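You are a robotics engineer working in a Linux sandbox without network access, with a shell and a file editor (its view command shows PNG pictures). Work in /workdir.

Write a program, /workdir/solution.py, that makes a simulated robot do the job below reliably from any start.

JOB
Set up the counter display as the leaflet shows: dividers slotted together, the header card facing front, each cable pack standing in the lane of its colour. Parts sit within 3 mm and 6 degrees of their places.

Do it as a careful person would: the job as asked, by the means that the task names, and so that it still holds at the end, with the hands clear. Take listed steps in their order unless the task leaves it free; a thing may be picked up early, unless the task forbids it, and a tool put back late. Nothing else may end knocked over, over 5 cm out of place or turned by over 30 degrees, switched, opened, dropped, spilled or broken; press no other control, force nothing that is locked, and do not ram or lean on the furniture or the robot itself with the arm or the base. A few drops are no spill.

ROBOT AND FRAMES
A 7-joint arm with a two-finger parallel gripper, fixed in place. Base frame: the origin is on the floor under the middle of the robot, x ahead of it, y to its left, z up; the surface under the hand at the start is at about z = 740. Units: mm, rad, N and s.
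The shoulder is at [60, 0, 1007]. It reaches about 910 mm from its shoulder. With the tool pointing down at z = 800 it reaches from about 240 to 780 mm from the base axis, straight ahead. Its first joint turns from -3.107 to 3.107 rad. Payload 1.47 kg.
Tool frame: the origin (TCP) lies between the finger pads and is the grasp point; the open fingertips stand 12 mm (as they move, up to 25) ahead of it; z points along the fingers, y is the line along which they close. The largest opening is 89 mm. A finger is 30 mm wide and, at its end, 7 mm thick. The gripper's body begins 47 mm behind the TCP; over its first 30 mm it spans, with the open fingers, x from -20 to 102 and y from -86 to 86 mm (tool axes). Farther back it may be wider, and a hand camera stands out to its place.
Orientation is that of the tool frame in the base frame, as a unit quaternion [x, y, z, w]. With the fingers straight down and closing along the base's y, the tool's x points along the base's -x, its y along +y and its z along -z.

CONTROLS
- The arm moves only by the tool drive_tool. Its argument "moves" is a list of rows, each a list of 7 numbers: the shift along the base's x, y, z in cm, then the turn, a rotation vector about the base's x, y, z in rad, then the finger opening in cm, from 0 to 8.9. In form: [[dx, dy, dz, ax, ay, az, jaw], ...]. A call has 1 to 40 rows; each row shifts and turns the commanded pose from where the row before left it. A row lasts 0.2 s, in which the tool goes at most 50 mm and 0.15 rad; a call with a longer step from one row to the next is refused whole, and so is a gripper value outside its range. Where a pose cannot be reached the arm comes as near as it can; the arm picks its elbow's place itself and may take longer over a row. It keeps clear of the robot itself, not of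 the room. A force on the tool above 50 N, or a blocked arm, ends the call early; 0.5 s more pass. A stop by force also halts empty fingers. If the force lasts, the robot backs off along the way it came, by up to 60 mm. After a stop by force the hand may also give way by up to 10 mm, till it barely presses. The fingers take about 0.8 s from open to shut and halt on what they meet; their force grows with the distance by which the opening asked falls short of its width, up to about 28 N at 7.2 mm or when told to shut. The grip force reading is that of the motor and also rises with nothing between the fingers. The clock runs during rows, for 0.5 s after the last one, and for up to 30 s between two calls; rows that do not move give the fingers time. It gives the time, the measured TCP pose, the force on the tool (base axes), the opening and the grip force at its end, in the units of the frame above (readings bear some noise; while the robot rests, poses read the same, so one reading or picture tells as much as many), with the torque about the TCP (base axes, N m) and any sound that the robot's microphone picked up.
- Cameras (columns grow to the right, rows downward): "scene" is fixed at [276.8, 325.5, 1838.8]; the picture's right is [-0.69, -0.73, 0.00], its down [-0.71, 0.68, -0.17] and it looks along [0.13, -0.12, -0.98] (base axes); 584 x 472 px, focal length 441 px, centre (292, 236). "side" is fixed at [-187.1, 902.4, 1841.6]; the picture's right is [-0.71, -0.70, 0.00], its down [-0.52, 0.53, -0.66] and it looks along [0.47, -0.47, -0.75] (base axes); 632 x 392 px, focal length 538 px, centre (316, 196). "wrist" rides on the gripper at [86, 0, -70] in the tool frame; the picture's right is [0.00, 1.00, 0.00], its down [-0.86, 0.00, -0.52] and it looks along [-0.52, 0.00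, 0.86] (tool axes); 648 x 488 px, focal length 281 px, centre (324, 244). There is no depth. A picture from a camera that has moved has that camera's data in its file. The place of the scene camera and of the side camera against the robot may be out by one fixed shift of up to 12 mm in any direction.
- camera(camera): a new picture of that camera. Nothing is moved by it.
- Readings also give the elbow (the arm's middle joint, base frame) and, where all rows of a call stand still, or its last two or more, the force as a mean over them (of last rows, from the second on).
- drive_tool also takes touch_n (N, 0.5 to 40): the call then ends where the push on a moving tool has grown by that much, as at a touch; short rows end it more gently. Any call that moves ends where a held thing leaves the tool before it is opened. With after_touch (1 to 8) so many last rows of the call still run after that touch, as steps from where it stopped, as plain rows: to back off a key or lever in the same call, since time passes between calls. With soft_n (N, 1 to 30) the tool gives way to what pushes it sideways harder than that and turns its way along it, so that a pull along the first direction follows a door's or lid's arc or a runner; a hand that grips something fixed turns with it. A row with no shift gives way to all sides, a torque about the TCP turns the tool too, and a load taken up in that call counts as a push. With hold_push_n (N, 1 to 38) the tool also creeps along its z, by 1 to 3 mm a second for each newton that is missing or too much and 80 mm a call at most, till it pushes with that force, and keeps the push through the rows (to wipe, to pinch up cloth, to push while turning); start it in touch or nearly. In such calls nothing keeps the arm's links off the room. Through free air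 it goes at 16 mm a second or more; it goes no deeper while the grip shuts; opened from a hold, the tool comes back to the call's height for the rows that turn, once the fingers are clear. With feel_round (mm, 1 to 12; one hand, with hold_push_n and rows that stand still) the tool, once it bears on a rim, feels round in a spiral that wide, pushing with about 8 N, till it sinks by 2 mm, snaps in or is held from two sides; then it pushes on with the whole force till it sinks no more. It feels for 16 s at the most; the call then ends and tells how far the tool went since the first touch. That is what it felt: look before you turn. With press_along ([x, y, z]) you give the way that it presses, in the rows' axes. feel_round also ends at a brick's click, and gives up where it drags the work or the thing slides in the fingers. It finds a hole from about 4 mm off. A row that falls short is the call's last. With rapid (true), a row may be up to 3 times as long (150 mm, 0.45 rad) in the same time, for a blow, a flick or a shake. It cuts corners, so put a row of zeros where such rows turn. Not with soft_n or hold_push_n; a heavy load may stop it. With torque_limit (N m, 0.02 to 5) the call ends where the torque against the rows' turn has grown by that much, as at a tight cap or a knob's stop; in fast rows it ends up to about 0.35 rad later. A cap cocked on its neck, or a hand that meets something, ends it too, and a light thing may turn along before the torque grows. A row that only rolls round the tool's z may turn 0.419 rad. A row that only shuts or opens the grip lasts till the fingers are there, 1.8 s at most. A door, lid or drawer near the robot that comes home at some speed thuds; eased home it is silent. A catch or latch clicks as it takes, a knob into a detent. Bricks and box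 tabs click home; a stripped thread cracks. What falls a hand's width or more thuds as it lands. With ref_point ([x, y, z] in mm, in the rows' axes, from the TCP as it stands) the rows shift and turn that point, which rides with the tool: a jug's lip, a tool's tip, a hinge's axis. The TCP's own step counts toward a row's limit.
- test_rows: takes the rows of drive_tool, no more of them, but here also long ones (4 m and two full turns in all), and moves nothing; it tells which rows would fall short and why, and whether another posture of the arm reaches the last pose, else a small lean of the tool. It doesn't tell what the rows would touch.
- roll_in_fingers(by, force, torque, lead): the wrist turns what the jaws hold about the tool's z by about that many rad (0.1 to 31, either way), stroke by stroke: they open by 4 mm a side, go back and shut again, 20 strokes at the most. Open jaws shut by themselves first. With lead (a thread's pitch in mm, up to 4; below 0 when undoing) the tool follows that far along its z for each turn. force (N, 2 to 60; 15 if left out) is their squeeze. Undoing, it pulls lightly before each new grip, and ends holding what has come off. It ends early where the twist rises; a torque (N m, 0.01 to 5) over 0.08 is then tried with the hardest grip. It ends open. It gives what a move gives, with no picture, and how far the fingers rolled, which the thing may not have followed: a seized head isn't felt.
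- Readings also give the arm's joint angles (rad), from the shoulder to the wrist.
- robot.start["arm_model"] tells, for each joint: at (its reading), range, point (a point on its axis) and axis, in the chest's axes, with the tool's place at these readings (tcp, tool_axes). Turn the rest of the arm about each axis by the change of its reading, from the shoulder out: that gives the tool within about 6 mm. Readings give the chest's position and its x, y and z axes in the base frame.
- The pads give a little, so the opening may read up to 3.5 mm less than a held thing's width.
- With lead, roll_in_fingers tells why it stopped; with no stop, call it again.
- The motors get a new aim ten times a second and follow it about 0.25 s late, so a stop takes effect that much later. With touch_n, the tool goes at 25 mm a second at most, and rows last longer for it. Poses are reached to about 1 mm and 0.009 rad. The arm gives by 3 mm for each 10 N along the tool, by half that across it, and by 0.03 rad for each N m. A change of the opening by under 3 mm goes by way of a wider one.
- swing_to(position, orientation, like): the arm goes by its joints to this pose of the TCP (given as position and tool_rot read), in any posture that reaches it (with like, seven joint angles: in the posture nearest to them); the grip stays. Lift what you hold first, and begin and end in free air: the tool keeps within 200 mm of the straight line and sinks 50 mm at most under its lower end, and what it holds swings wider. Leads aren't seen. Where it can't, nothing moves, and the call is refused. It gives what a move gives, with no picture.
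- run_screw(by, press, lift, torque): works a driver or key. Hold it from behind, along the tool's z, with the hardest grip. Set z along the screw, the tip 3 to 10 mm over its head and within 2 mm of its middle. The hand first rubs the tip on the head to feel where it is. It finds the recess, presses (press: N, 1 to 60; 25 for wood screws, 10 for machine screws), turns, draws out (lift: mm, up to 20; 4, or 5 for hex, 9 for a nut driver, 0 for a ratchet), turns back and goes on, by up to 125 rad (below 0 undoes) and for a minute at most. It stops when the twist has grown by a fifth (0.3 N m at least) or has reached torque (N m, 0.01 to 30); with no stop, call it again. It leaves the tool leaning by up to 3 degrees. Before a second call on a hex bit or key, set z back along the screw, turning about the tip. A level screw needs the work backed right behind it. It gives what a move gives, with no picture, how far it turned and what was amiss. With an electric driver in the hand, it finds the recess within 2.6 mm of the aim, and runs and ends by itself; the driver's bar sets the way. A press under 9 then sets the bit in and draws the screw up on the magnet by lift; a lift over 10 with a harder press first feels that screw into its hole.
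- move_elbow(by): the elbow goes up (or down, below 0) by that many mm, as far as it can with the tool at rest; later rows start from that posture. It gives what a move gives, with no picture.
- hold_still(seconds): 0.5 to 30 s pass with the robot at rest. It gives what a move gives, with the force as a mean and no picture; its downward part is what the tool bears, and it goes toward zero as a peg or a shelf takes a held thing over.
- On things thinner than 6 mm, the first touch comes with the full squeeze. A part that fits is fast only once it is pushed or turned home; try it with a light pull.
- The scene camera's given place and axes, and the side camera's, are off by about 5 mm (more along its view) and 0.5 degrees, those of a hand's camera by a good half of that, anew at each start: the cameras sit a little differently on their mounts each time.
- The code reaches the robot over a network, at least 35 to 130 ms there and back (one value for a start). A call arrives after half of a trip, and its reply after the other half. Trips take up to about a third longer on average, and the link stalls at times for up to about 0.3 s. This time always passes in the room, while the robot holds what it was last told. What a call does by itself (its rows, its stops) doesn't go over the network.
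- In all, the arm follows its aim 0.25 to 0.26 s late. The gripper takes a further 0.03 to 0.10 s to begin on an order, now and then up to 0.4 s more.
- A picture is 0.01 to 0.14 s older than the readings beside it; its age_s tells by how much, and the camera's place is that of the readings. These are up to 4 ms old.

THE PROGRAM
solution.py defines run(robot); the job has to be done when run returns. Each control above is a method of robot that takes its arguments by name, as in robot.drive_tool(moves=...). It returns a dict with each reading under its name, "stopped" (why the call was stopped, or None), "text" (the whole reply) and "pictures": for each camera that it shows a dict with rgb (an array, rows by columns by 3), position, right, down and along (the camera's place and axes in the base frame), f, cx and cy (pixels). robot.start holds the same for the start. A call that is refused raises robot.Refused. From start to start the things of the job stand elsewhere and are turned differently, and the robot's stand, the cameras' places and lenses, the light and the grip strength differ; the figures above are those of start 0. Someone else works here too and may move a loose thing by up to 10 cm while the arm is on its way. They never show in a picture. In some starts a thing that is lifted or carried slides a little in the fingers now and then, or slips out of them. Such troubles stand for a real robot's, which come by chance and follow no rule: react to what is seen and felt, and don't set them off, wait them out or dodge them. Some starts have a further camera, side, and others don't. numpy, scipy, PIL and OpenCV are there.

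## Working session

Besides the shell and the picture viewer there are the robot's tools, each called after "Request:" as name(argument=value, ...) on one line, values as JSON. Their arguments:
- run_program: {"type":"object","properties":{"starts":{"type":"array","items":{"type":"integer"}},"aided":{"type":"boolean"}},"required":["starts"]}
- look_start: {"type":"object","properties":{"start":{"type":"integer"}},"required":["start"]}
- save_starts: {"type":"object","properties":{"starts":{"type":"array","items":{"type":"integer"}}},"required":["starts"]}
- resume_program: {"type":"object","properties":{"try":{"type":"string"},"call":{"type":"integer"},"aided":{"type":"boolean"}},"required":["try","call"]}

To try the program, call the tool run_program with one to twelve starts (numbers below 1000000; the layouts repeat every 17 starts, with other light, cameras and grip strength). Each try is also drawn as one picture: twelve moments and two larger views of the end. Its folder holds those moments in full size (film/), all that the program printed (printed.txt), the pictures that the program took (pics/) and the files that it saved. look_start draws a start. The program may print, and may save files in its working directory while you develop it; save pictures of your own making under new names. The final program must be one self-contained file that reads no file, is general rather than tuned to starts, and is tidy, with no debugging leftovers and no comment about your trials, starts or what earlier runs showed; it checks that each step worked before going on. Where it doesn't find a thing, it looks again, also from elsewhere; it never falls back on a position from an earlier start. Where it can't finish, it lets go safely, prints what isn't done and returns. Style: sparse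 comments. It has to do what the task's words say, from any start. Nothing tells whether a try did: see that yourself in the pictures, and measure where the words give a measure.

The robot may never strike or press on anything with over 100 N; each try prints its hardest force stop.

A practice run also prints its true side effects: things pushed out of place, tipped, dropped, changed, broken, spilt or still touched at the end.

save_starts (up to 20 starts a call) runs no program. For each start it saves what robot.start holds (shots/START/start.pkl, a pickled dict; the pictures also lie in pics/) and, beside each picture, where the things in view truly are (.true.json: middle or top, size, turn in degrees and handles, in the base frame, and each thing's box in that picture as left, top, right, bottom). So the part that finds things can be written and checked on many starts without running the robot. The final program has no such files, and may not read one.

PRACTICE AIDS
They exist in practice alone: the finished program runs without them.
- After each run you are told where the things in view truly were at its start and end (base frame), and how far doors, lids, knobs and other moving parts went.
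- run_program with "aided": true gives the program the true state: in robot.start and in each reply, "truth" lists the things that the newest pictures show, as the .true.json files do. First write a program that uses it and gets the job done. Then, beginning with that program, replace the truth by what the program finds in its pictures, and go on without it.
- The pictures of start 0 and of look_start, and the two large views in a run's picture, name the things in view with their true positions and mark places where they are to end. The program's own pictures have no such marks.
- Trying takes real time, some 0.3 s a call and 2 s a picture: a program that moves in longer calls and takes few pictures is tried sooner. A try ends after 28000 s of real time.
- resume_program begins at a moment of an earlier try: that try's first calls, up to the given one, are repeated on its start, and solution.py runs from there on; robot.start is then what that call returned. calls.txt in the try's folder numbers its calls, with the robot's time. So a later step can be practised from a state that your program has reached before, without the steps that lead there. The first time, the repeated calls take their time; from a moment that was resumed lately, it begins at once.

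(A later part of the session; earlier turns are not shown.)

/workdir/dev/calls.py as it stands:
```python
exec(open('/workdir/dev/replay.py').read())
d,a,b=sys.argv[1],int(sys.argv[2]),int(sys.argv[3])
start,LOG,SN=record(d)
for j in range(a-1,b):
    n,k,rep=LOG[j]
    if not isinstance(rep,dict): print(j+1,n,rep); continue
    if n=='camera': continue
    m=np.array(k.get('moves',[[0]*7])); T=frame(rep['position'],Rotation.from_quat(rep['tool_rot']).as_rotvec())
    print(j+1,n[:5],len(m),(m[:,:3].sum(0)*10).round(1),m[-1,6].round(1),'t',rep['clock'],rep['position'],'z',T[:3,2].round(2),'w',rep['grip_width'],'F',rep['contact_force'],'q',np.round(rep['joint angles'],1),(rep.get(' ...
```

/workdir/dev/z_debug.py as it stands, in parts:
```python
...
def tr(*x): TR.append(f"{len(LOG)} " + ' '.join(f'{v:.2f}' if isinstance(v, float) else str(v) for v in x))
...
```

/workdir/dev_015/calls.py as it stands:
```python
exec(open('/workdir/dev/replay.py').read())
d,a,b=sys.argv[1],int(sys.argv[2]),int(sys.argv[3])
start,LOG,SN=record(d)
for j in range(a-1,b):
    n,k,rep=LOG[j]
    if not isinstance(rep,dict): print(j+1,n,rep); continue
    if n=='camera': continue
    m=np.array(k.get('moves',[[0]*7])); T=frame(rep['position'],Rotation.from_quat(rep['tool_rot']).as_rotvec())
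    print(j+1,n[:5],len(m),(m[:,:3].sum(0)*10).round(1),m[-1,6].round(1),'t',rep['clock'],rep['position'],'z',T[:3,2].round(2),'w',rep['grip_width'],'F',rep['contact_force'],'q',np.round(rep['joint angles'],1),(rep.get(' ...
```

Request:
run_program(starts=[68,69,70,71,72,73,74,75,79,80], aided=true)

```text
start 68: the program ran to its end; ended at 1231 s after 710 calls; force stops 0; side effects: none; picture: runs/016_start68/film.png
truly, at the start (base frame, mm): display stand middle [491.0, 271.0, 769.0], turned -85.0 degrees; long divider middle [510.0, 580.0, 770.0], turned -90.0 degrees; short divider middle [460.0, 640.0, 770.0], turned -90.0 degrees; short divider middle [460.0, 520.0, 770.0], turned -90.0 degrees; short divider middle [560.0, 580.0, 770.0], turned -90.0 degrees; header card middle [579.0, 0.0, 831.0], turned -90.0 degrees; red cable pack middle [317.0, 21.0, 791.0], turned -164.0 degrees; red cable pack middle [353.0, -83.0, 791.0], turned -96.0 degrees; yellow cable pack middle [404.0, 91.0, 791.0], turned -85.0 degrees; yellow cable pack middle [511.0, -160.0, 791.0], turned -63.0 degrees; blue cable pack middle [429.0, -54.0, 791.0], turned -71.0 degrees; blue cable pack middle [330.0, 174.0, 791.0], turned -80.0 degrees; orange cable pack middle [511.0, 29.0, 791.0], turned -105.0 degrees; orange cable pack middle [283.0, 94.0, 791.0], turned -98.0 degrees
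truly, at the end (base frame, mm): display stand middle [492.0, 271.0, 769.0], turned -85.0 degrees; long divider middle [489.0, 271.0, 770.0], turned -85.0 degrees; short divider middle [534.0, 499.0, 769.0], turned -92.0 degrees; short divider middle [486.0, 518.0, 767.0], turned -90.0 degrees; short divider middle [483.0, 331.0, 770.0], turned -174.0 degrees; header card middle [579.0, 0.0, 831.0], turned -90.0 degrees; red cable pack middle [317.0, 21.0, 791.0], turned -164.0 degrees; red cable pack middle [353.0, -83.0, 791.0], turned -96.0 degrees; yellow cable pack middle [404.0, 91.0, 791.0], turned -85.0 degrees; yellow cable pack middle [511.0, -160.0, 791.0], turned -63.0 degrees; blue cable pack middle [429.0, -54.0, 791.0], turned -71.0 degrees; blue cable pack middle [330.0, 174.0, 791.0], turned -80.0 degrees; orange cable pack middle [511.0, 29.0, 791.0], turned -105.0 degrees; orange cable pack middle [283.0, 94.0, 791.0], turned -98.0 degrees; leaflet middle [833.0, 437.0, 873.0], turned -82.0 degrees
Trying again: the part slipped out.
Trying again: the long divider does not go in.
Trying again: the long divider was not gripped.
Trying again: the part slipped out.
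Trying again: the part slipped out.
solution.py:1639: RuntimeWarning: invalid value encountered in arccos
  def _tilt(T): return round(np.degrees(np.arccos(-T[2, 2])))
   ~~~~~~^^^^^^^^^
  File "solution.py", line 1650, in _plan
    tr('PLAN', p.place.name or 'aside ' + (p.place.base.kind.name if p.place.base else 'table'), '|', p.part, p.part.middle.round(), 'tilts', _tilt(p.pick), _tilt(p.drop), 'w', p.grip.width, 'to', (p.goal @ p.part.kind.pivot)[:3, 3].round(), p.goal[2, :3].round())
                                                                                                                                              ~~~~~^^^^^^^^
  File "solution.py", line 1639, in _tilt
    def _tilt(T): return round(np.degrees(np.arccos(-T[2, 2])))
                         ~~~~~^^^^^^^^^^^^^^^^^^^^^^^^^^^^^^^^^
ValueError: cannot convert float NaN to integer

start 69: the program ran to its end; ended at 574 s after 393 calls; force stops 0; side effects: none; picture: runs/016_start69/film.png
truly, at the start (base frame, mm): display stand middle [416.0, 181.0, 769.0], turned -112.0 degrees; long divider middle [510.0, 480.0, 770.0], turned -90.0 degrees; short divider middle [460.0, 540.0, 770.0], turned -90.0 degrees; short divider middle [460.0, 420.0, 770.0], turned -90.0 degrees; short divider middle [560.0, 480.0, 770.0], turned -90.0 degrees; header card middle [579.0, -100.0, 831.0], turned -90.0 degrees; red cable pack middle [499.0, -78.0, 791.0], turned -85.0 degrees; red cable pack middle [345.0, -191.0, 791.0], turned -87.0 degrees; yellow cable pack middle [384.0, -15.0, 791.0], turned -63.0 degrees; yellow cable pack middle [397.0, -254.0, 791.0], turned -93.0 degrees; blue cable pack middle [290.0, -105.0, 791.0], turned -98.0 degrees; blue cable pack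 middle [481.0, -2.0, 791.0], turned -75.0 degrees; orange cable pack middle [505.0, -146.0, 791.0], turned -130.0 degrees; orange cable pack middle [292.0, -34.0, 791.0], turned -95.0 degrees
truly, at the end (base frame, mm): display stand middle [416.0, 181.0, 769.0], turned -112.0 degrees; long divider middle [510.0, 411.0, 770.0], turned -90.0 degrees; short divider middle [460.0, 540.0, 770.0], turned -90.0 degrees; short divider middle [460.0, 420.0, 770.0], turned -90.0 degrees; short divider middle [560.0, 480.0, 770.0], turned -90.0 degrees; header card middle [579.0, -100.0, 831.0], turned -90.0 degrees; red cable pack middle [499.0, -78.0, 791.0], turned -85.0 degrees; red cable pack middle [345.0, -191.0, 791.0], turned -87.0 degrees; yellow cable pack middle [384.0, -15.0, 791.0], turned -63.0 degrees; yellow cable pack middle [397.0, -254.0, 791.0], turned -93.0 degrees; blue cable pack middle [290.0, -105.0, 791.0], turned -98.0 degrees; blue cable pack middle [481.0, -2.0, 791.0], turned -75.0 degrees; orange cable pack middle [505.0, -146.0, 791.0], turned -130.0 degrees; orange cable pack middle [292.0, -34.0, 791.0], turned -95.0 degrees; leaflet middle [808.0, 385.0, 873.0], turned -73.0 degrees
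Trying again: the part slipped out.
Trying again: the long divider does not go in.
    ~~~~^^^^^^^^^^^^
  File "solution.py", line 1573, in run
    job.fill(job.steps[:count + 1])
    ~~~~~~~~^^^^^^^^^^^^^^^^^^^^^^^
  File "solution.py", line 1553, in fill
    self.withdraw()
    ~~~~~~~~~~~~~^^
  File "solution.py", line 1543, in withdraw
    self.release()
    ~~~~~~~~~~~~^^
  File "solution.py", line 1625, in new
    if before: before(*a, **k)
               ~~~~~~^^^^^^^^^
  File "solution.py", line 1670, in <lambda>
    spy(Job, 'release', None, lambda j: tr('  seated', deg6(inv(j.plan.goal) @ j.arm.pose @ j.hold), 'w', j.arm.opening))
                                                                ^^^^^^^^^^^
AttributeError: 'NoneType' object has no attribute 'goal'

start 70: the program ran to its end; ended at 1181 s after 904 calls; force stops 0; side effects: show short1 is still touched; picture: runs/016_start70/film.png
truly, at the start (base frame, mm): display stand middle [444.0, 258.0, 769.0], turned -97.0 degrees; long divider middle [510.0, 530.0, 770.0], turned -90.0 degrees; short divider middle [460.0, 590.0, 770.0], turned -90.0 degrees; short divider middle [460.0, 470.0, 770.0], turned -90.0 degrees; short divider middle [560.0, 530.0, 770.0], turned -90.0 degrees; header card middle [579.0, -50.0, 831.0], turned -90.0 degrees; red cable pack middle [447.0, -12.0, 791.0], turned -97.0 degrees; red cable pack middle [364.0, -17.0, 791.0], turned -44.0 degrees; yellow cable pack middle [406.0, 59.0, 791.0], turned -79.0 degrees; yellow cable pack middle [467.0, -122.0, 791.0], turned -75.0 degrees; blue cable pack middle [307.0, -187.0, 791.0], turned -51.0 degrees; blue cable pack middle [483.0, 88.0, 791.0], turned -86.0 degrees; orange cable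 pack middle [505.0, -30.0, 791.0], turned -89.0 degrees; orange cable pack middle [294.0, -32.0, 791.0], turned -72.0 degrees
truly, at the end (base frame, mm): display stand middle [445.0, 260.0, 769.0], turned -96.0 degrees; long divider middle [441.0, 260.0, 770.0], turned -96.0 degrees; short divider middle [460.0, 590.0, 770.0], turned -90.0 degrees; short divider middle [441.0, 260.0, 841.0], turned -5.0 degrees; short divider middle [560.0, 530.0, 770.0], turned -90.0 degrees; header card middle [579.0, -50.0, 831.0], turned -90.0 degrees; red cable pack middle [447.0, -12.0, 791.0], turned -97.0 degrees; red cable pack middle [364.0, -17.0, 791.0], turned -44.0 degrees; yellow cable pack middle [406.0, 59.0, 791.0], turned -79.0 degrees; yellow cable pack middle [467.0, -122.0, 791.0], turned -75.0 degrees; blue cable pack middle [307.0, -187.0, 791.0], turned -51.0 degrees; blue cable pack middle [483.0, 88.0, 791.0], turned -86.0 degrees; orange cable pack middle [505.0, -30.0, 791.0], turned -89.0 degrees; orange cable pack middle [294.0, -32.0, 791.0], turned -72.0 degrees; leaflet middle [839.0, 374.0, 873.0], turned -96.0 degrees
Trying again: the part slipped out.
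Trying again: the part slipped out.
Trying again: the part slipped out.
Trying again: the short divider does not go in.
Trying again: the short divider does not go in.
CUT OFF

start 71: the program ran to its end; ended at 1189 s after 650 calls; force stops 1, the hardest at 75 N; side effects: none; picture: runs/016_start71/film.png
truly, at the start (base frame, mm): display stand middle [220.0, 467.0, 769.0], turned -47.0 degrees; long divider middle [57.0, 735.0, 770.0], turned -45.0 degrees; short divider middle [-21.0, 742.0, 770.0], turned -45.0 degrees; short divider middle [64.0, 658.0, 770.0], turned -45.0 degrees; short divider middle [92.0, 771.0, 770.0], turned -45.0 degrees; header card middle [515.0, 374.0, 831.0], turned -45.0 degrees; red cable pack middle [389.0, 274.0, 791.0], turned -42.0 degrees; red cable pack middle [317.0, 184.0, 791.0], turned -54.0 degrees; yellow cable pack middle [224.0, 290.0, 791.0], turned -50.0 degrees; yellow cable pack middle [458.0, 121.0, 791.0], turned -47.0 degrees; blue cable pack middle [399.0, 67.0, 791.0], turned -27.0 degrees; blue cable pack middle [396.0, 401.0, 791.0], turned -56.0 degrees; orange cable pack middle [467.0, 255.0, 791.0], turned -58.0 degrees; orange cable pack middle [343.0, 235.0, 791.0], turned -56.0 degrees
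truly, at the end (base frame, mm): display stand middle [228.0, 481.0, 769.0], turned -53.0 degrees; long divider middle [225.0, 479.0, 770.0], turned -53.0 degrees; short divider middle [188.0, 527.0, 770.0], turned -143.0 degrees; short divider middle [224.0, 479.0, 770.0], turned -143.0 degrees; short divider middle [260.0, 431.0, 770.0], turned -143.0 degrees; header card middle [515.0, 374.0, 831.0], turned -45.0 degrees; red cable pack middle [389.0, 274.0, 791.0], turned -42.0 degrees; red cable pack middle [317.0, 184.0, 791.0], turned -54.0 degrees; yellow cable pack middle [224.0, 290.0, 791.0], turned -50.0 degrees; yellow cable pack middle [458.0, 121.0, 791.0], turned -47.0 degrees; blue cable pack middle [399.0, 67.0, 791.0], turned -27.0 degrees; blue cable pack middle [396.0, 401.0, 791.0], turned -56.0 degrees; orange cable pack middle [467.0, 255.0, 791.0], turned -58.0 degrees; orange cable pack middle [343.0, 235.0, 791.0], turned -56.0 degrees; leaflet middle [323.0, 845.0, 873.0], turned -65.0 degrees
Trying again: the part slipped out.
Trying again: the arm did not get there (stopped in row 6: the force on the tool passed its limit at 75 N (the readings are from after the stop); the commanded pose is now the measured one).
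Trying again: the long divider was not gripped.
Trying again: the part slipped out.
Trying again: the part slipped out.
Trying again: the part slipped out.
The display is set up.

start 72: the program ran to its end; ended at 698 s after 402 calls; force stops 0; side effects: none; picture: runs/016_start72/film.png
truly, at the start (base frame, mm): display stand middle [308.0, 522.0, 769.0], turned -151.0 degrees; long divider middle [127.0, 735.0, 770.0], turned -45.0 degrees; short divider middle [50.0, 742.0, 770.0], turned -45.0 degrees; short divider middle [134.0, 658.0, 770.0], turned -45.0 degrees; short divider middle [163.0, 771.0, 770.0], turned -45.0 degrees; header card middle [586.0, 374.0, 831.0], turned -45.0 degrees; red cable pack middle [425.0, 342.0, 791.0], turned 52.0 degrees; red cable pack middle [431.0, 168.0, 791.0], turned -47.0 degrees; yellow cable pack middle [369.0, 294.0, 791.0], turned -4.0 degrees; yellow cable pack middle [581.0, 162.0, 791.0], turned -12.0 degrees; blue cable pack middle [489.0, 80.0, 791.0], turned 103.0 degrees; blue cable pack middle [454.0, 432.0, 791.0], turned 170.0 degrees; orange cable pack middle [550.0, 287.0, 791.0], turned -57.0 degrees; orange cable pack middle [301.0, 231.0, 791.0], turned -41.0 degrees
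truly, at the end (base frame, mm): display stand middle [308.0, 522.0, 769.0], turned -151.0 degrees; long divider middle [306.0, 526.0, 770.0], turned 29.0 degrees; short divider middle [359.0, 555.0, 770.0], turned -61.0 degrees; short divider middle [254.0, 497.0, 770.0], turned -61.0 degrees; short divider middle [306.0, 526.0, 770.0], turned -61.0 degrees; header card middle [586.0, 374.0, 831.0], turned -45.0 degrees; red cable pack middle [425.0, 342.0, 791.0], turned 52.0 degrees; red cable pack middle [431.0, 168.0, 791.0], turned -47.0 degrees; yellow cable pack middle [369.0, 294.0, 791.0], turned -4.0 degrees; yellow cable pack middle [581.0, 162.0, 791.0], turned -12.0 degrees; blue cable pack middle [489.0, 80.0, 791.0], turned 103.0 degrees; blue cable pack middle [454.0, 432.0, 791.0], turned 170.0 degrees; orange cable pack middle [550.0, 287.0, 791.0], turned -57.0 degrees; orange cable pack middle [301.0, 231.0, 791.0], turned -41.0 degrees; leaflet middle [490.0, 823.0, 873.0], turned -54.0 degrees
Trying again: the part slipped out.
Trying again: the part slipped out.
The display is set up.

start 73: the program ran to its end; ended at 228 s after 119 calls; force stops 0; side effects: none; picture: runs/016_start73/film.png
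truly, at the start (base frame, mm): display stand middle [343.0, 486.0, 769.0], turned 58.0 degrees; long divider middle [127.0, 735.0, 770.0], turned -45.0 degrees; short divider middle [50.0, 742.0, 770.0], turned -45.0 degrees; short divider middle [134.0, 658.0, 770.0], turned -45.0 degrees; short divider middle [163.0, 771.0, 770.0], turned -45.0 degrees; header card middle [586.0, 374.0, 831.0], turned -45.0 degrees; red cable pack middle [471.0, 298.0, 791.0], turned -25.0 degrees; red cable pack middle [389.0, 196.0, 791.0], turned -29.0 degrees; yellow cable pack middle [370.0, 310.0, 791.0], turned -71.0 degrees; yellow cable pack middle [611.0, 204.0, 791.0], turned -61.0 degrees; blue cable pack middle [548.0, 142.0, 791.0], turned 153.0 degrees; blue cable pack middle [431.0, 401.0, 791.0], turned -66.0 degrees; orange cable pack middle [561.0, 286.0, 791.0], turned -19.0 degrees; orange cable pack middle [262.0, 281.0, 791.0], turned -46.0 degrees
truly, at the end (base frame, mm): display stand middle [342.0, 487.0, 769.0], turned 59.0 degrees; long divider middle [344.0, 501.0, 768.0], turned -118.0 degrees; short divider middle [50.0, 742.0, 770.0], turned -45.0 degrees; short divider middle [134.0, 658.0, 770.0], turned -45.0 degrees; short divider middle [163.0, 771.0, 770.0], turned -45.0 degrees; header card middle [586.0, 374.0, 831.0], turned -45.0 degrees; red cable pack middle [471.0, 298.0, 791.0], turned -25.0 degrees; red cable pack middle [389.0, 196.0, 791.0], turned -29.0 degrees; yellow cable pack middle [370.0, 310.0, 791.0], turned -71.0 degrees; yellow cable pack middle [611.0, 204.0, 791.0], turned -61.0 degrees; blue cable pack middle [548.0, 142.0, 791.0], turned 153.0 degrees; blue cable pack middle [431.0, 401.0, 791.0], turned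 -66.0 degrees; orange cable pack middle [561.0, 286.0, 791.0], turned -19.0 degrees; orange cable pack middle [262.0, 281.0, 791.0], turned -46.0 degrees
Trying again: the part slipped out.
Trying again: the long divider was not gripped.
solution.py:1639: RuntimeWarning: invalid value encountered in arccos
  def _tilt(T): return round(np.degrees(np.arccos(-T[2, 2])))
   ~~~~~~^^^^^^^^^
  File "solution.py", line 1650, in _plan
    tr('PLAN', p.place.name or 'aside ' + (p.place.base.kind.name if p.place.base else 'table'), '|', p.part, p.part.middle.round(), 'tilts', _tilt(p.pick), _tilt(p.drop), 'w', p.grip.width, 'to', (p.goal @ p.part.kind.pivot)[:3, 3].round(), p.goal[2, :3].round())
                                                                                                                                              ~~~~~^^^^^^^^
  File "solution.py", line 1639, in _tilt
    def _tilt(T): return round(np.degrees(np.arccos(-T[2, 2])))
                         ~~~~~^^^^^^^^^^^^^^^^^^^^^^^^^^^^^^^^^
ValueError: cannot convert float NaN to integer

start 74: the program ran to its end; ended at 255 s after 137 calls; force stops 0; side effects: none; picture: runs/016_start74/film.png
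truly, at the start (base frame, mm): display stand middle [314.0, 501.0, 769.0], turned -27.0 degrees; long divider middle [163.0, 771.0, 770.0], turned -45.0 degrees; short divider middle [85.0, 778.0, 770.0], turned -45.0 degrees; short divider middle [170.0, 693.0, 770.0], turned -45.0 degrees; short divider middle [198.0, 806.0, 770.0], turned -45.0 degrees; header card middle [622.0, 409.0, 831.0], turned -45.0 degrees; red cable pack middle [431.0, 346.0, 791.0], turned -55.0 degrees; red cable pack middle [510.0, 278.0, 791.0], turned -29.0 degrees; yellow cable pack middle [293.0, 339.0, 791.0], turned -39.0 degrees; yellow cable pack middle [583.0, 239.0, 791.0], turned -38.0 degrees; blue cable pack middle [575.0, 148.0, 791.0], turned -133.0 degrees; blue cable pack middle [525.0, 415.0, 791.0], turned -72.0 degrees; orange cable pack middle [595.0, 308.0, 791.0], turned -40.0 degrees; orange cable pack middle [422.0, 251.0, 791.0], turned -26.0 degrees
truly, at the end (base frame, mm): display stand middle [314.0, 501.0, 769.0], turned -27.0 degrees; long divider middle [256.0, 649.0, 769.0], turned -42.0 degrees; short divider middle [85.0, 778.0, 770.0], turned -45.0 degrees; short divider middle [169.0, 693.0, 770.0], turned -45.0 degrees; short divider middle [198.0, 806.0, 770.0], turned -45.0 degrees; header card middle [622.0, 409.0, 831.0], turned -45.0 degrees; red cable pack middle [431.0, 346.0, 791.0], turned -55.0 degrees; red cable pack middle [510.0, 278.0, 791.0], turned -29.0 degrees; yellow cable pack middle [293.0, 339.0, 791.0], turned -39.0 degrees; yellow cable pack middle [583.0, 239.0, 791.0], turned -38.0 degrees; blue cable pack middle [575.0, 148.0, 791.0], turned -133.0 degrees; blue cable pack middle [525.0, 415.0, 791.0], turned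 -72.0 degrees; orange cable pack middle [595.0, 308.0, 791.0], turned -40.0 degrees; orange cable pack middle [422.0, 251.0, 791.0], turned -26.0 degrees
Trying again: the part slipped out.
Trying again: the arm did not get there (out of reach).
Trying again: the arm did not get there (out of reach).
solution.py:1639: RuntimeWarning: invalid value encountered in arccos
  def _tilt(T): return round(np.degrees(np.arccos(-T[2, 2])))
   ~~~~~~^^^^^^^^^
  File "solution.py", line 1650, in _plan
    tr('PLAN', p.place.name or 'aside ' + (p.place.base.kind.name if p.place.base else 'table'), '|', p.part, p.part.middle.round(), 'tilts', _tilt(p.pick), _tilt(p.drop), 'w', p.grip.width, 'to', (p.goal @ p.part.kind.pivot)[:3, 3].round(), p.goal[2, :3].round())
                                                                                                                                              ~~~~~^^^^^^^^
  File "solution.py", line 1639, in _tilt
    def _tilt(T): return round(np.degrees(np.arccos(-T[2, 2])))
                         ~~~~~^^^^^^^^^^^^^^^^^^^^^^^^^^^^^^^^^
ValueError: cannot convert float NaN to integer

start 75: the program ran to its end; ended at 1402 s after 808 calls; force stops 1, the hardest at 55 N; side effects: none; picture: runs/016_start75/film.png
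truly, at the start (base frame, mm): display stand middle [452.0, 158.0, 769.0], turned -65.0 degrees; long divider middle [510.0, 430.0, 770.0], turned -90.0 degrees; short divider middle [460.0, 490.0, 770.0], turned -90.0 degrees; short divider middle [460.0, 370.0, 770.0], turned -90.0 degrees; short divider middle [560.0, 430.0, 770.0], turned -90.0 degrees; header card middle [579.0, -150.0, 831.0], turned -90.0 degrees; red cable pack middle [520.0, -164.0, 791.0], turned -105.0 degrees; red cable pack middle [318.0, -162.0, 791.0], turned -97.0 degrees; yellow cable pack middle [379.0, -75.0, 791.0], turned -11.0 degrees; yellow cable pack middle [530.0, -304.0, 791.0], turned -76.0 degrees; blue cable pack middle [304.0, -289.0, 791.0], turned 36.0 degrees; blue cable pack middle [516.0, -67.0, 791.0], turned -80.0 degrees; orange cable pack middle [430.0, -197.0, 791.0], turned -39.0 degrees; orange cable pack middle [289.0, -80.0, 791.0], turned -85.0 degrees
truly, at the end (base frame, mm): display stand middle [452.0, 158.0, 769.0], turned -65.0 degrees; long divider middle [510.0, 353.0, 863.0], turned -58.0 degrees; short divider middle [460.0, 490.0, 770.0], turned -90.0 degrees; short divider middle [460.0, 370.0, 770.0], turned -90.0 degrees; short divider middle [560.0, 430.0, 770.0], turned -90.0 degrees; header card middle [579.0, -150.0, 831.0], turned -90.0 degrees; red cable pack middle [520.0, -164.0, 791.0], turned -105.0 degrees; red cable pack middle [318.0, -162.0, 791.0], turned -97.0 degrees; yellow cable pack middle [379.0, -75.0, 791.0], turned -11.0 degrees; yellow cable pack middle [530.0, -304.0, 791.0], turned -76.0 degrees; blue cable pack middle [304.0, -289.0, 791.0], turned 36.0 degrees; blue cable pack middle [516.0, -67.0, 791.0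], turned -80.0 degrees; orange cable pack middle [430.0, -197.0, 791.0], turned -39.0 degrees; orange cable pack middle [289.0, -80.0, 791.0], turned -85.0 degrees
Trying again: the part slipped out.
Trying again: the arm did not get there (out of reach).
Trying again: the arm did not get there (out of reach).
Trying again: the arm did not get there (stopped in row 6: the force on the tool passed its limit at 55 N (the readings are from after the stop); the commanded pose is now the measured one).
Trying again: the hand met something on its way to the long divider.
Trying again: there is no way to bring the long divider.
Trying again: there is no way to bring the long divider.
Trying again: there is no way to bring the long divider.
Trying again: there is no way to bring the long divider.
Trying again: there is no way to bring the long divider.
Stopped: a step would not work.
Not done: long divider; short divider at 0 mm; short divider at -60 mm; short divider at 60 mm.

start 79: the program ran to its end; ended at 1261 s after 904 calls; force stops 0; side effects: show short2 is still touched; picture: runs/016_start79/film.png
truly, at the start (base frame, mm): display stand middle [542.0, 288.0, 769.0], turned -118.0 degrees; long divider middle [610.0, 580.0, 770.0], turned -90.0 degrees; short divider middle [560.0, 640.0, 770.0], turned -90.0 degrees; short divider middle [560.0, 520.0, 770.0], turned -90.0 degrees; short divider middle [660.0, 580.0, 770.0], turned -90.0 degrees; header card middle [679.0, 0.0, 831.0], turned -90.0 degrees; red cable pack middle [554.0, 36.0, 791.0], turned -101.0 degrees; red cable pack middle [483.0, -54.0, 791.0], turned -83.0 degrees; yellow cable pack middle [472.0, 103.0, 791.0], turned -77.0 degrees; yellow cable pack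 middle [554.0, -108.0, 791.0], turned -96.0 degrees; blue cable pack middle [456.0, -122.0, 791.0], turned -73.0 degrees; blue cable pack middle [558.0, 99.0, 791.0], turned 6.0 degrees; orange cable pack middle [620.0, 39.0, 791.0], turned -85.0 degrees; orange cable pack middle [497.0, 21.0, 791.0], turned -76.0 degrees
truly, at the end (base frame, mm): display stand middle [550.0, 284.0, 769.0], turned -120.0 degrees; long divider middle [547.0, 286.0, 770.0], turned -120.0 degrees; short divider middle [546.0, 286.0, 770.0], turned 150.0 degrees; short divider middle [567.0, 360.0, 763.0], turned -120.0 degrees; short divider middle [522.0, 231.0, 813.0], turned 150.0 degrees; header card middle [679.0, 0.0, 831.0], turned -90.0 degrees; red cable pack middle [554.0, 36.0, 791.0], turned -101.0 degrees; red cable pack middle [483.0, -54.0, 791.0], turned -83.0 degrees; yellow cable pack middle [472.0, 103.0, 791.0], turned -77.0 degrees; yellow cable pack middle [554.0, -108.0, 791.0], turned -96.0 degrees; blue cable pack middle [456.0, -122.0, 791.0], turned -73.0 degrees; blue cable pack middle [558.0, 99.0, 791.0], turned 6.0 degrees; orange cable pack middle [620.0, 39.0, 791.0], turned -85.0 degrees; orange cable pack middle [497.0, 21.0, 791.0], turned -76.0 degrees; leaflet middle [923.0, 373.0, 873.0], turned -90.0 degrees
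Trying again: the part slipped out.
Trying again: the part slipped out.
Trying again: the short divider does not go in.
Trying again: the part slipped out.
Trying again: the short divider does not go in.
Trying again: the hand met something on its way to the short divider.
CUT OFF

start 80: the program ran to its end; ended at 1316 s after 904 calls; force stops 0; side effects: show short1 is still touched; picture: runs/016_start80/film.png
truly, at the start (base frame, mm): display stand middle [219.0, 534.0, 769.0], turned -143.0 degrees; long divider middle [127.0, 735.0, 770.0], turned -45.0 degrees; short divider middle [50.0, 742.0, 770.0], turned -45.0 degrees; short divider middle [134.0, 658.0, 770.0], turned -45.0 degrees; short divider middle [163.0, 771.0, 770.0], turned -45.0 degrees; header card middle [586.0, 374.0, 831.0], turned -45.0 degrees; red cable pack middle [330.0, 272.0, 791.0], turned -24.0 degrees; red cable pack middle [432.0, 275.0, 791.0], turned -40.0 degrees; yellow cable pack middle [353.0, 424.0, 791.0], turned -23.0 degrees; yellow cable pack middle [546.0, 118.0, 791.0], turned -47.0 degrees; blue cable pack middle [455.0, 119.0, 791.0], turned -31.0 degrees; blue cable pack middle [417.0, 357.0, 791.0], turned -28.0 degrees; orange cable pack middle [539.0, 254.0, 791.0], turned -18.0 degrees; orange cable pack middle [365.0, 194.0, 791.0], turned -50.0 degrees
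truly, at the end (base frame, mm): display stand middle [217.0, 528.0, 769.0], turned -145.0 degrees; long divider middle [215.0, 531.0, 770.0], turned 35.0 degrees; short divider middle [215.0, 532.0, 795.0], turned -55.0 degrees; short divider middle [263.0, 566.0, 817.0], turned 124.0 degrees; short divider middle [166.0, 497.0, 795.0], turned -55.0 degrees; header card middle [586.0, 374.0, 831.0], turned -45.0 degrees; red cable pack middle [330.0, 272.0, 791.0], turned -24.0 degrees; red cable pack middle [432.0, 275.0, 791.0], turned -40.0 degrees; yellow cable pack middle [353.0, 424.0, 791.0], turned -23.0 degrees; yellow cable pack middle [546.0, 118.0, 791.0], turned -47.0 degrees; blue cable pack middle [455.0, 119.0, 791.0], turned -31.0 degrees; blue cable pack middle [417.0, 357.0, 791.0], turned -28.0 degrees; orange cable pack middle [539.0, 254.0, 791.0], turned -18.0 degrees; orange cable pack middle [365.0, 194.0, 791.0], turned -50.0 degrees; leaflet middle [425.0, 791.0, 873.0], turned -32.0 degrees
Trying again: the part slipped out.
Trying again: the part slipped out.
Trying again: the part slipped out.
Trying again: the short divider does not go in.
CUT OFF
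```

```bash
cd /workdir; cat > dev/tr.sh <<'EOF'
#!/bin/sh
# tr.sh RUN FROM TO [all]
P="fit |search|calib|trim|down|carried|FEEL|detour|INJECT|practice"; [ -n "$4" ] && P="search|calib"
grep -vE "$P" /workdir/runs/$1/trace.txt | awk -v a=$2 -v b=$3 '$1>=a && $1<=b' | sed -e 's/stopped in row [0-9]*: //; s/the force on the tool changed by as much a*/touch/; s/ divider//g; s/  */ /g; s/Trying again: //' | cut -c1-160
EOF
chmod +x dev/tr.sh; echo 71; dev/tr.sh 016_start71 0 260; echo 75; dev/tr.sh 016_start75 0 620
```

```text
71
46 PLAN long | long [ 57. 736. 770.] tilts 20 20 w 3 to [217. 465. 770.] [-0. -0. 1.]
53 held 3.00 [ 0.2 -0.1 -0.6 -0. 0.2 -0.1]
55 PRINT the part slipped out.
56 seated [308.1 -65.3 76.5 0.5 0.2 2.3] w 0.00
74 LOCATE long 4 0.81 [ 57.8 734.1 770.5] up [ 0. -0. -100.] TRUE [ 0.2 -0.1 -0.5] 0
90 LOCATE long 4 0.79 [ 57.6 734.5 769.5] up [ -0. 1. -100.] TRUE [ 0.4 -0.5 0.5] 0
90 REVIEW long [ 57.6 734.5 769.5] up [ -0. 1. -100.] TRUE [ 0.4 -0.5 0.5] 0
90 PLAN aside stand | long [ 58. 734. 769.] tilts 15 75 w 3 to [192. 563. 863.] [ 1. 0. -0.]
96 held 2.90 [ 0.5 -0.5 -0. -0.1 0. 0.1]
126 stop: touch [0.2 0.1 0.5] [210.4 544.2 866.5]
126 seated [ 0.3 0.8 0.3 -0.2 -0.2 -0.1] w 2.70
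144 REVIEW long [193. 563.3 862.8] up [100. -0. -0.] TRUE [-0. -0.3 0.2] 90
144 PLAN long | long [193. 563. 863.] tilts 35 55 w 3 to [218. 465. 770.] [0. 0. 1.]
147 stop: the force on the tool passed its limit at [1. 0. 4.8] [186. 585.9 996.6]
147 PRINT the arm did not get there (the force on the tool passed its limit at 75 N (the readings are from after the stop); the commanded pose is now the measur
163 REVIEW long [191.2 563.6 862.7] up [100. -0. -0.] TRUE [-0.2 0.4 0.3] 90
163 PLAN long | long [191. 564. 863.] tilts 35 55 w 3 to [218. 465. 770.] [0. 0. 1.]
169 PRINT the long was not gripped.
185 LOCATE long 4 0.79 [210.1 578.9 863.1] up [100. 2. -0.] TRUE [-0.1 0.1 -0.1] 90
201 LOCATE long 4 0.86 [210.2 578.9 863.1] up [100. 2. 0.] TRUE [-0.2 0.1 -0.1] 90
201 REVIEW long [210.2 578.9 863.1] up [100. 2. 0.] TRUE [-0.2 0.1 -0.1] 90
201 PLAN long | long [210. 579. 863.] tilts 55 35 w 3 to [225. 477. 770.] [0. 0. 1.]
207 held 3.30 [-0. -0.3 0.2 -0.2 -0.1 -0.1]
238 stop: touch [-0.1 -0.2 0.4] [226.2 473.6 796.9]
238 seated [-0.3 0.5 0.5 -0. 0.2 -0.4] w 2.70
248 INSPECT long True [-0.4 0.2 0. -0. 0. -0. ]
248 PLAN short at 60 mm | short [ 63. 657. 771.] tilts 10 10 w 3 to [260. 429. 770.] [ 0. -0. 1.]
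255 held 3.00 [ 0.1 0.9 0.2 0.1 -0.2 0.2]
256 PRINT the part slipped out.
257 seated [-18.5 301.5 32.1 0.7 0.4 97.9] w 0.20
75
46 PLAN long | long [510. 431. 770.] tilts 15 15 w 3 to [448. 157. 770.] [-0. 0. 1.]
54 held 2.80 [-0.4 -0.1 -0.9 0. 0.3 -0.1]
58 PRINT the part slipped out.
59 seated [-74.2 57. 96.9 -7.2 10.1 103.9] w 0.10
77 LOCATE long 4 0.96 [496. 246.3 793.3] up [ 21. -97. -7.] TRUE [ 0. -0.3 -0.3] 94
93 LOCATE long 4 0.95 [495.3 246.1 792.8] up [ 21. -97. -7.] TRUE [ 0.7 -0.1 0.2] 94
93 REVIEW long [495.3 246.1 792.8] up [ 21. -97. -7.] TRUE [ 0.7 -0.1 0.2] 94
93 PLAN aside rack | long [495. 246. 793.] tilts 78 0 w 3 to [511. 355. 864.] [1. 0. 0.]
97 PRINT the arm did not get there (out of reach).
114 REVIEW long [495.5 246.5 793.3] up [ 21. -98. -7.] TRUE [ 0.5 -0.5 -0.3] 94
114 PLAN aside rack | long [496. 247. 793.] tilts 79 45 w 3 to [511. 355. 864.] [1. 0. 0.]
116 REFUSED it found no way there; nothing moved
118 REFUSED it found no way there; nothing moved
123 held 3.20 [ 0.1 -1. 0.8 -0.1 -0.1 0.3]
153 stop: touch [-0.2 -0.5 1. ] [ 510.6 350. 1004.7]
174 stop: touch [0.5 0.1 0.6] [ 511.2 349.5 1004.5]
199 stop: touch [0.7 0. 0.2] [510.8 349.6 982.4]
199 seated [ 0.1 0.2 -0.4 0.1 0.1 0. ] w 3.10
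217 REVIEW long [510.1 353.9 863.3] up [100. -0. -0.] TRUE [-0.1 0.1 -0.3] 90
217 PLAN long | long [510. 354. 863.] tilts 35 55 w 3 to [448. 156. 770.] [ 0. -0. 1.]
220 PRINT the arm did not get there (out of reach).
237 REVIEW long [513.8 355.7 862.9] up [100. -4. 0.] TRUE [0.2 0.3 0.1] 90
237 PLAN aside rack | long [514. 356. 863.] tilts 2 0 w 3 to [511. 355. 864.] [1. 0. 0.]
243 held 2.80 [ 0.3 -0.5 0.8 -0.1 -0.1 0.1]
270 seated [-0.7 -0. 0.1 -0.2 0. 0.2] w 2.80
288 REVIEW long [511.7 355.5 863.1] up [100. -2. -0.] TRUE [ 0.3 0.5 -0.1] 90
288 PLAN aside rack | long [512. 355. 863.] tilts 1 0 w 3 to [511. 355. 864.] [1. 0. 0.]
294 held 2.60 [-0.6 0.1 -0.3 -0. 0.1 0.1]
317 stop: touch [-0.5 -0.4 0.8] [ 510.4 354.8 1006.6]
318 stop: it sank and bears again, or is held from t [-0.1 0. 0.4] [512. 356.5 984.5]
318 seated [-0.5 0.3 2.7 -0.1 0.4 0.5] w 2.60
336 REVIEW long [509.8 358.7 863. ] up [100. -0. -0.] TRUE [0.2 0.3 0. ] 90
336 PLAN aside rack | long [510. 359. 863.] tilts 0 0 w 3 to [511. 355. 864.] [1. 0. 0.]
341 held 2.70 [ 0.6 -0.5 0.1 -0. -0.2 0.1]
362 stop: touch [-0.4 0.1 -0.4] [ 509.8 356. 1005.5]
363 seated [-0.8 0.9 0.2 0.3 -0.2 0. ] w 2.70
381 REVIEW long [512.3 357.2 863.1] up [100. -2. -0.] TRUE [-0.3 -0.2 -0.1] 90
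381 PLAN aside rack | long [512. 357. 863.] tilts 1 0 w 3 to [511. 355. 864.] [1. 0. 0.]
388 held 2.80 [ 0.1 0.4 -0.2 0.1 0.3 0.1]
410 stop: touch [-0.4 -0.6 0.4] [ 511.1 354.1 1006.5]
435 stop: touch [-0.2 -0.1 0.8] [511.4 355.5 984.4]
435 seated [-0.3 0.5 0.1 0. -0. 0.2] w 2.80
453 REVIEW long [509.9 353.7 863.1] up [100. -0. -0.] TRUE [ 0.1 0.3 -0.1] 90
453 PLAN long | long [510. 354. 863.] tilts 35 55 w 3 to [448. 156. 770.] [ 0. -0. 1.]
456 stop: the force on the tool passed its limit at [-2.5 0.3 4.7] [507.7 367.5 997.8]
456 PRINT the arm did not get there (the force on the tool passed its limit at 55 N (the readings are from after the stop); the commanded pose is now the measur
472 REVIEW long [513.9 353.8 862.9] up [100. -4. -0.] TRUE [0.1 0.2 0.1] 90
472 PLAN aside rack | long [514. 354. 863.] tilts 2 0 w 3 to [511. 355. 864.] [1. 0. 0.]
478 held 3.30 [ 0.2 -0.1 0.1 0. 0. 0.1]
504 stop: touch [-0.1 -0.3 0.5] [ 510.7 355.2 1006. ]
528 stop: touch [-0.4 0.5 0.3] [ 511.3 355.9 1005.8]
553 stop: touch [-0.1 -0.2 0.9] [ 511.1 354.3 1006. ]
578 stop: touch [ 0.3 0.8 -0.1] [ 511.7 355.6 1005.5]
601 stop: touch [ 0.4 -0.3 -0.1] [ 509.2 355.6 1004.9]
602 seated [-1. 0.3 0.6 0.8 -0.2 -0.2] w 3.30
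620 REVIEW long [509.7 354.3 862.8] up [100. -0. 0.] TRUE [ 0.3 -0.3 0.2] 90
620 PLAN aside rack | long [510. 354. 863.] tilts 30 60 w 3 to [510. 431. 770.] [0. 0. 1.]
```

```bash
cd /workdir && echo 80; dev/tr.sh 016_start80 0 480 | grep -v "held\|seated"; echo 70; dev/tr.sh 016_start70 0 560| grep -v "held\|stop:"; python dev/calls.py 016_start75 94 97; python dev/calls.py 016_start75 218 220
```

```text
80
45 PLAN long | long [127. 736. 770.] tilts 20 20 w 3 to [217. 537. 770.] [ 0. -0. 1.]
54 PRINT the part slipped out.
73 LOCATE long 4 0.77 [126.6 735.8 769.5] up [ 0. -0. -100.] TRUE [0.4 0.2 0.5] 0
89 LOCATE long 4 0.75 [126.7 735.9 769.2] up [ 0. -0. -100.] TRUE [0.3 0.1 0.8] 0
89 REVIEW long [126.7 735.9 769.2] up [ 0. -0. -100.] TRUE [0.3 0.1 0.8] 0
89 PLAN aside stand | long [127. 736. 769.] tilts 15 75 w 3 to [175. 445. 864.] [-1. -0. 0.]
122 stop: touch [ 0. -0.3 0.7] [152.3 429.1 865.9]
140 REVIEW long [173.7 444.6 863.2] up [-100. 0. 0.] TRUE [ 0.3 0.4 -0.2] 90
140 PLAN long | long [174. 445. 863.] tilts 60 30 w 3 to [217. 537. 770.] [-0. 0. 1.]
173 stop: touch [-0.3 0.4 1.3] [219.3 539.7 796.9]
183 INSPECT long True [ 0.3 -0.4 0. 0. -0. 0. ]
183 PLAN short at 60 mm | short [134. 658. 770.] tilts 10 10 w 3 to [168. 501. 770.] [-0. -0. 1.]
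194 PRINT the part slipped out.
213 LOCATE short 4 0.97 [ 91.8 570. 741.7] up [ 0. 100. -0.] TRUE [ 0.2 -0. -0.7] 90
229 LOCATE short 4 0.95 [ 91.8 569.8 741.3] up [ 0. -100. 0.] TRUE [ 0.2 0.2 -0.3] 90
229 REVIEW short [ 91.8 569.8 741.3] up [ 0. -100. 0.] TRUE [ 0.2 0.2 -0.3] 90
229 PLAN short at 0 mm | short [ 49. 743. 770.] tilts 20 20 w 3 to [217. 537. 770.] [-0. -0. 1.]
267 PLAN short at -60 mm | short [163. 771. 770.] tilts 35 35 w 3 to [265. 574. 770.] [-0. -0. 1.]
279 PRINT the part slipped out.
298 LOCATE short 4 0.86 [239. 646.2 792.9] up [75. -7. 66.] TRUE [ 0. -0.2 0.1] 49
314 LOCATE short 4 0.83 [239. 646.1 792.9] up [-75. 7. 66.] TRUE [-0. -0.1 0.1] 49
314 REVIEW short [ 91.7 570.1 741.9] up [ 0. -100. 0.] TRUE [ 0.3 -0.1 -0.9] 90
314 REVIEW short [239. 646.1 792.9] up [-75. 7. 66.] TRUE [-0. -0.1 0.1] 49
314 PLAN short at 60 mm | short [239. 646. 793.] tilts 4 50 w 3 to [169. 501. 770.] [-0. -0. 1.]
346 CATCH [ 0.9 -0.7 6.7 -0.2 -0.1 0.3] [-2.5 -1.5 10.1] [-20. 2. 10.]
367 FORCED DRAG
367 PLAN aside table | short [ 92. 570. 742.] tilts 0 0 w 0 to [ 32. 570. 742.] [ 0. -1. 0.]
370 stop: touch [0.1 0.6 2. ] [ 91.8 569.6 767.3]
371 DRAGGED [-60. 0. -0.] [ 31.1 569.8 767. ] [ 1.6 -0.4 5.8]
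387 REVIEW short [ 45.5 571.6 741.8] up [ 0. -100. 0.] TRUE [ 0.5 0.4 -0.8] 90
387 PLAN aside rack | short [ 46. 572. 742.] tilts 0 90 w 52 to [118. 674. 786.] [-1. -0. 0.]
419 stop: touch [ 0. -0.6 0.6] [103.3 659.7 820. ]
438 REVIEW short [117.7 674. 785.1] up [-100. -0. -0.] TRUE [ 0.3 0. -0.1] 90
438 PLAN aside rack | short [118. 674. 785.] tilts 60 30 w 3 to [ 91. 701. 770.] [0. 0. 1.]
468 stop: touch [0. 0.6 0.9] [113.7 678.4 798.8]
70
45 PLAN long | long [510. 530. 770.] tilts 15 15 w 3 to [440. 259. 770.] [-0. -0. 1.]
55 PRINT the part slipped out.
56 seated [213.3 -44. 75.9 0.1 -0.3 7. ] w 0.10
74 LOCATE long 4 0.78 [510. 520.1 770.1] up [ 0. 0. 100.] TRUE [-0. -0.1 -0.1] 0
90 LOCATE long 4 0.76 [510. 520.5 769.2] up [ 0. -0. -100.] TRUE [-0. -0.5 0.8] 0
90 REVIEW long [510. 520.5 769.2] up [ 0. -0. -100.] TRUE [-0. -0.5 0.8] 0
90 PLAN aside stand | long [510. 520. 769.] tilts 15 75 w 3 to [493. 298. 864.] [-1. -0. -0.]
126 seated [ 0.5 -0.2 -0.6 0. 0. 0.1] w 3.40
144 REVIEW long [493.4 297. 863.2] up [-100. 0. -0.] TRUE [-0.4 -1. -0.2] 90
144 PLAN long | long [493. 297. 863.] tilts 40 50 w 3 to [441. 259. 770.] [-0. -0. 1.]
178 seated [-0.8 -0.6 0.2 -0.1 0.1 -0. ] w 3.10
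188 INSPECT long True [ 0.2 -0.1 0. 0. 0. -0. ]
188 PLAN short at 60 mm | short [459. 590. 770.] tilts 10 10 w 3 to [434. 199. 770.] [ 0. -0. 1.]
196 PRINT the part slipped out.
197 seated [-20.8 391.2 30.2 -0.1 -0. 97. ] w 0.00
215 LOCATE short 4 0.73 [459.5 590.2 770. ] up [ 0. 0. 100.] TRUE [ 0.5 -0.2 -0. ] 0
231 LOCATE short 4 0.72 [468. 589.8 771.1] up [ -0. 32. -95.] TRUE [-8. 0.2 -1.1] 0
231 REVIEW short [468. 589.8 771.1] up [ -0. 32. -95.] TRUE [-8. 0.2 -1.1] 0
231 PLAN short at 0 mm | short [459. 470. 770.] tilts 10 10 w 3 to [441. 259. 770.] [ 0. -0. 1.]
241 PRINT the part slipped out.
242 seated [ 6.4 143.6 77.7 0.4 0.3 97.2] w 0.20
260 LOCATE short 4 0.75 [459.2 463.9 769.9] up [ -0. -1. 100.] TRUE [-0.2 0.1 0.1] 0
276 LOCATE short 4 0.79 [459.5 464.1 769.6] up [ -0. -0. 100.] TRUE [-0.5 -0.1 0.4] 0
276 REVIEW short [466.4 590. 770.9] up [ -0. 28. -96.] TRUE [-6.4 -0. -0.9] 0
276 PLAN short at -60 mm | short [460. 464. 770.] tilts 10 10 w 3 to [448. 319. 770.] [-0. 0. 1.]
377 CATCH [-0.3 -0.7 4.8 -0.2 0.2 -0. ] [-0.8 -0.1 4.5] [ -5. -12. -4.]
399 CATCH [-1.5 -1.5 7.9 -0.2 0.4 0.2] [-3. -2.1 12.4] [-12. -5. -13.]
406 CATCH [ 0.1 -0.5 34.2 0. 0.2 0.2] [-0.1 -0.7 -0.2] [2. 2. 0.]
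425 CATCH [-1.4 -1. 6.1 0. -0.1 0.3] [ 0.1 -2.5 9. ] [-8. 29. 8.]
446 CATCH [ 0.2 -0.6 7.8 -0.2 -0. 0.2] [-1.7 -1.1 5.9] [ -4. 16. -10.]
467 CATCH [ 0.2 -0. 8. 0. 0.3 -0.2] [-1.7 -1.5 5. ] [-9. 0. -7.]
490 PRINT the short does not go in.
519 seated [ 7.2 -145.3 -0.5 -0.2 -0.2 97.1] w 2.70
537 REVIEW short [466.4 590. 770.9] up [ -0. 28. -96.] TRUE [-6.4 -0. -0.9] 0
537 PLAN short at -60 mm | short [460. 464. 770.] tilts 10 10 w 3 to [450. 320. 770.] [ 0. -0. 1.]
94 drive 4 [  0.   0. 115.] 1.6 t 193.0 [480.5, 186.2, 1077.0] z [ 0.  0. -1.] w 16.1 F [-0.2, -0.7, 0.6] q [ 0.5 -0.1 -0.1  1.8 -0.   1.4  2.3]  
95 swing 1 [0 0 0] 0 t 195.7 [469.9, 233.0, 1338.3] z [ 0.53  0.83 -0.18] w 16.4 F [-0.2, -0.4, 0.6] q [ 1.2 -0.7 -0.5  2.2  0.5  0.3  0.9]  
96 swing 1 [0 0 0] 0 t 197.7 [508.0, 185.4, 1074.1] z [ 0.7   0.68 -0.21] w 16.4 F [0.5, 0.4, -0.6] q [ 1.8 -1.3 -1.   2.7  0.9 -0.7 -0.2]  
97 drive 10 [-128.2  -52.9 -247.2] 1.6 t 201.1 [378.1, 131.0, 955.9] z [ 0.7   0.68 -0.21] w 16.1 F [-1.3, 0.8, -0.4] q [ 1.5 -0.5 -2.   3.2 -1.1 -1.   1.2]  
218 drive 2 [ 0.  0. 45.] 1.6 t 404.5 [495.1, 219.1, 1079.2] z [ 0. -0. -1.] w 16.0 F [0.8, 1.2, -0.2] q [ 0.5  0.  -0.   1.7  0.   1.4  2.2]  
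219 swing 1 [0 0 0] 0 t 408.6 [452.4, 330.2, 1074.3] z [-0.   -0.58 -0.82] w 16.0 F [-0.1, 0.8, 0.6] q [ 0.9  0.6  0.   1.  -0.4  2.1 -0.8]  
220 drive 6 [  57.4   48.2 -160.6] 1.6 t 410.3 [504.1, 383.2, 920.1] z [ 0.   -0.57 -0.82] w 13.8 F [-15.2, 0.8, 10.6] q [ 0.9  0.9  0.   0.8 -0.4  1.9 -0.7]  
```

```bash
cd /workdir && echo 68; dev/tr.sh 016_start68 50 470 | grep -v "stop:\|seated"; echo 69; dev/tr.sh 016_start69 50 400| grep -v "stop:"; echo 73;  dev/tr.sh 016_start73 50 200; echo 74;  dev/tr.sh 016_start74 50 200
```

```text
68
52 held 2.50 [ 0.6 0.4 0.2 -0.1 0. 0.2]
56 PRINT the part slipped out.
75 LOCATE long 4 0.96 [555.6 475.7 778.1] up [-29. -95. 4.] TRUE [ 0.4 0.3 -0.1] 88
91 LOCATE long 4 0.92 [556. 475.6 777.8] up [-29. -95. 7.] TRUE [0. 0.4 0.2] 88
91 LOCATE short 4 0.45 [221.7 473.2 728.5] up [ 6. 77. -63.] TRUE [238.3 46.8 41.5] 0
107 LOCATE short 4 0.09 [213. 496.5 738.6] up [ -2. -100. -1.] TRUE [247. 23.5 31.4] 0
107 REVIEW long [556. 475.6 777.8] up [-29. -95. 7.] TRUE [0. 0.4 0.2] 88
107 PLAN aside rack | long [556. 476. 778.] tilts 18 90 w 52 to [510. 505. 864.] [-1. -0. 0.]
114 held 51.90 [ 0. -1.2 2.7 -0. 0.1 -0.2]
360 PRINT the long does not go in.
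405 REVIEW long [556.1 476.4 778.1] up [-27. -95. 16.] TRUE [-0.1 -0.4 -0.1] 80
405 PLAN aside rack | long [556. 476. 778.] tilts 18 90 w 52 to [510. 543. 864.] [-1. -0. 0.]
416 PRINT the long was not gripped.
432 LOCATE long 4 0.95 [606.4 389.6 759.1] up [13. 99. -2.] TRUE [-0.4 -0.6 -2.1] 90
448 LOCATE long 4 0.97 [606.3 389.2 755.3] up [-12. -99. -1.] TRUE [-0.3 -0.2 1.7] 90
448 REVIEW long [606.3 389.2 755.3] up [-12. -99. -1.] TRUE [-0.3 -0.2 1.7] 90
448 PLAN aside rack | long [606. 389. 755.] tilts 7 90 w 52 to [510. 505. 864.] [-1. -0. 0.]
455 held 52.30 [ 1.2 -2.1 1.9 0. -0.1 -0.2]
69
56 held 2.70 [-0.6 -0.1 -0.2 -0. -0. 0.1]
59 PRINT the part slipped out.
60 seated [242.6 -4.3 78.7 0.2 -0.4 22.2] w 0.00
78 LOCATE long 4 0.79 [509.5 414.2 769.6] up [ -0. -0. -100.] TRUE [0.5 0.8 0.4] 0
94 LOCATE long 4 0.80 [509.8 414.4 769.4] up [ 0. 0. 100.] TRUE [0.2 0.6 0.6] 0
94 PLAN long | long [510. 414. 769.] tilts 10 10 w 3 to [413. 182. 770.] [-0. -0. 1.]
101 held 2.60 [-0.4 -0.2 -0.1 -0.1 -0. 0.1]
168 CATCH [ 1.3 -0.2 22.2 -0.2 0. 0.3] [-0.7 -2. 6.4] [-11. 4. 1.]
276 CATCH [ 0.2 -0.4 23.2 -0.1 -0.1 0.3] [-0.6 -1.3 2.7] [23. -7. -1.]
290 CATCH [ 0.6 -0.6 23.8 0.1 0. -0.1] [-1.7 -1. 5.4] [ 5. 8. -1.]
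313 PRINT the long does not go in.
390 seated [ 249.4 -4.3 14.4 0.3 -1. -158.6] w 3.40
392 PRINT ~~~~^^^^^^^^^^^^
392 time 823.54 76.83
73
54 held 2.70 [ 0.4 -0.4 -0.5 -0.1 0. 0.1]
60 PRINT the part slipped out.
61 seated [-1.2 -0.4 76.1 -2. 1.8 18.3] w 0.20
79 LOCATE long 4 0.90 [357.1 498.4 768.2] up [19. 98. -0.] TRUE [-0.1 0.6 -0.2] 90
95 LOCATE long 4 0.89 [356.8 498.7 768.1] up [20. 98. 1.] TRUE [ 0.2 0.3 -0.1] 90
95 REVIEW long [356.8 498.7 768.1] up [20. 98. 1.] TRUE [ 0.2 0.3 -0.1] 90
95 PLAN aside stand | long [357. 499. 768.] tilts 11 90 w 52 to [258. 434. 863.] [ 1. -0. -0.]
100 stop: touch [ 0.8 -0.2 0. ] [384.1 557.5 804.7]
102 PRINT the long was not gripped.
118 REVIEW long [345.2 501. 765.1] up [22. 98. 1.] TRUE [-1.2 0. 2.9] 90
118 PRINT ~~~~~~^^^^^^^^^
118 time 453.75 82.14
74
53 held 3.20 [-0.3 -0.1 0.1 0. 0.1 0.2]
57 PRINT the part slipped out.
58 seated [ 113.5 -115.2 82.8 -0.1 1.8 -12.9] w 0.30
76 LOCATE long 4 0.90 [256.3 649.4 768.1] up [-16. 91. 38.] TRUE [-0.3 -0.4 0.9] 69
92 LOCATE long 4 0.88 [256. 649. 768.1] up [-16. 92. 37.] TRUE [-0. 0. 0.9] 69
92 REVIEW long [256. 649. 768.1] up [-16. 92. 37.] TRUE [-0. 0. 0.9] 69
92 PLAN long | long [256. 649. 768.] tilts 68 45 w 3 to [312. 498. 770.] [-0. -0. 1.]
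94 REFUSED it found no way there; nothing moved
97 REFUSED it found no way there; nothing moved
98 PRINT the arm did not get there (out of reach).
114 REVIEW long [256.3 649.4 768.2] up [-16. 91. 37.] TRUE [-0.3 -0.4 0.8] 69
114 PLAN long | long [256. 649. 768.] tilts 68 45 w 3 to [312. 498. 770.] [-0. -0. 1.]
116 REFUSED it found no way there; nothing moved
119 REFUSED it found no way there; nothing moved
120 PRINT the arm did not get there (out of reach).
136 REVIEW long [255.9 648.6 768.9] up [-16. 92. 36.] TRUE [0.1 0.4 0.1] 69
136 FORCED DRAG
136 PRINT ~~~~~~^^^^^^^^^
136 time 478.28 77.52
```

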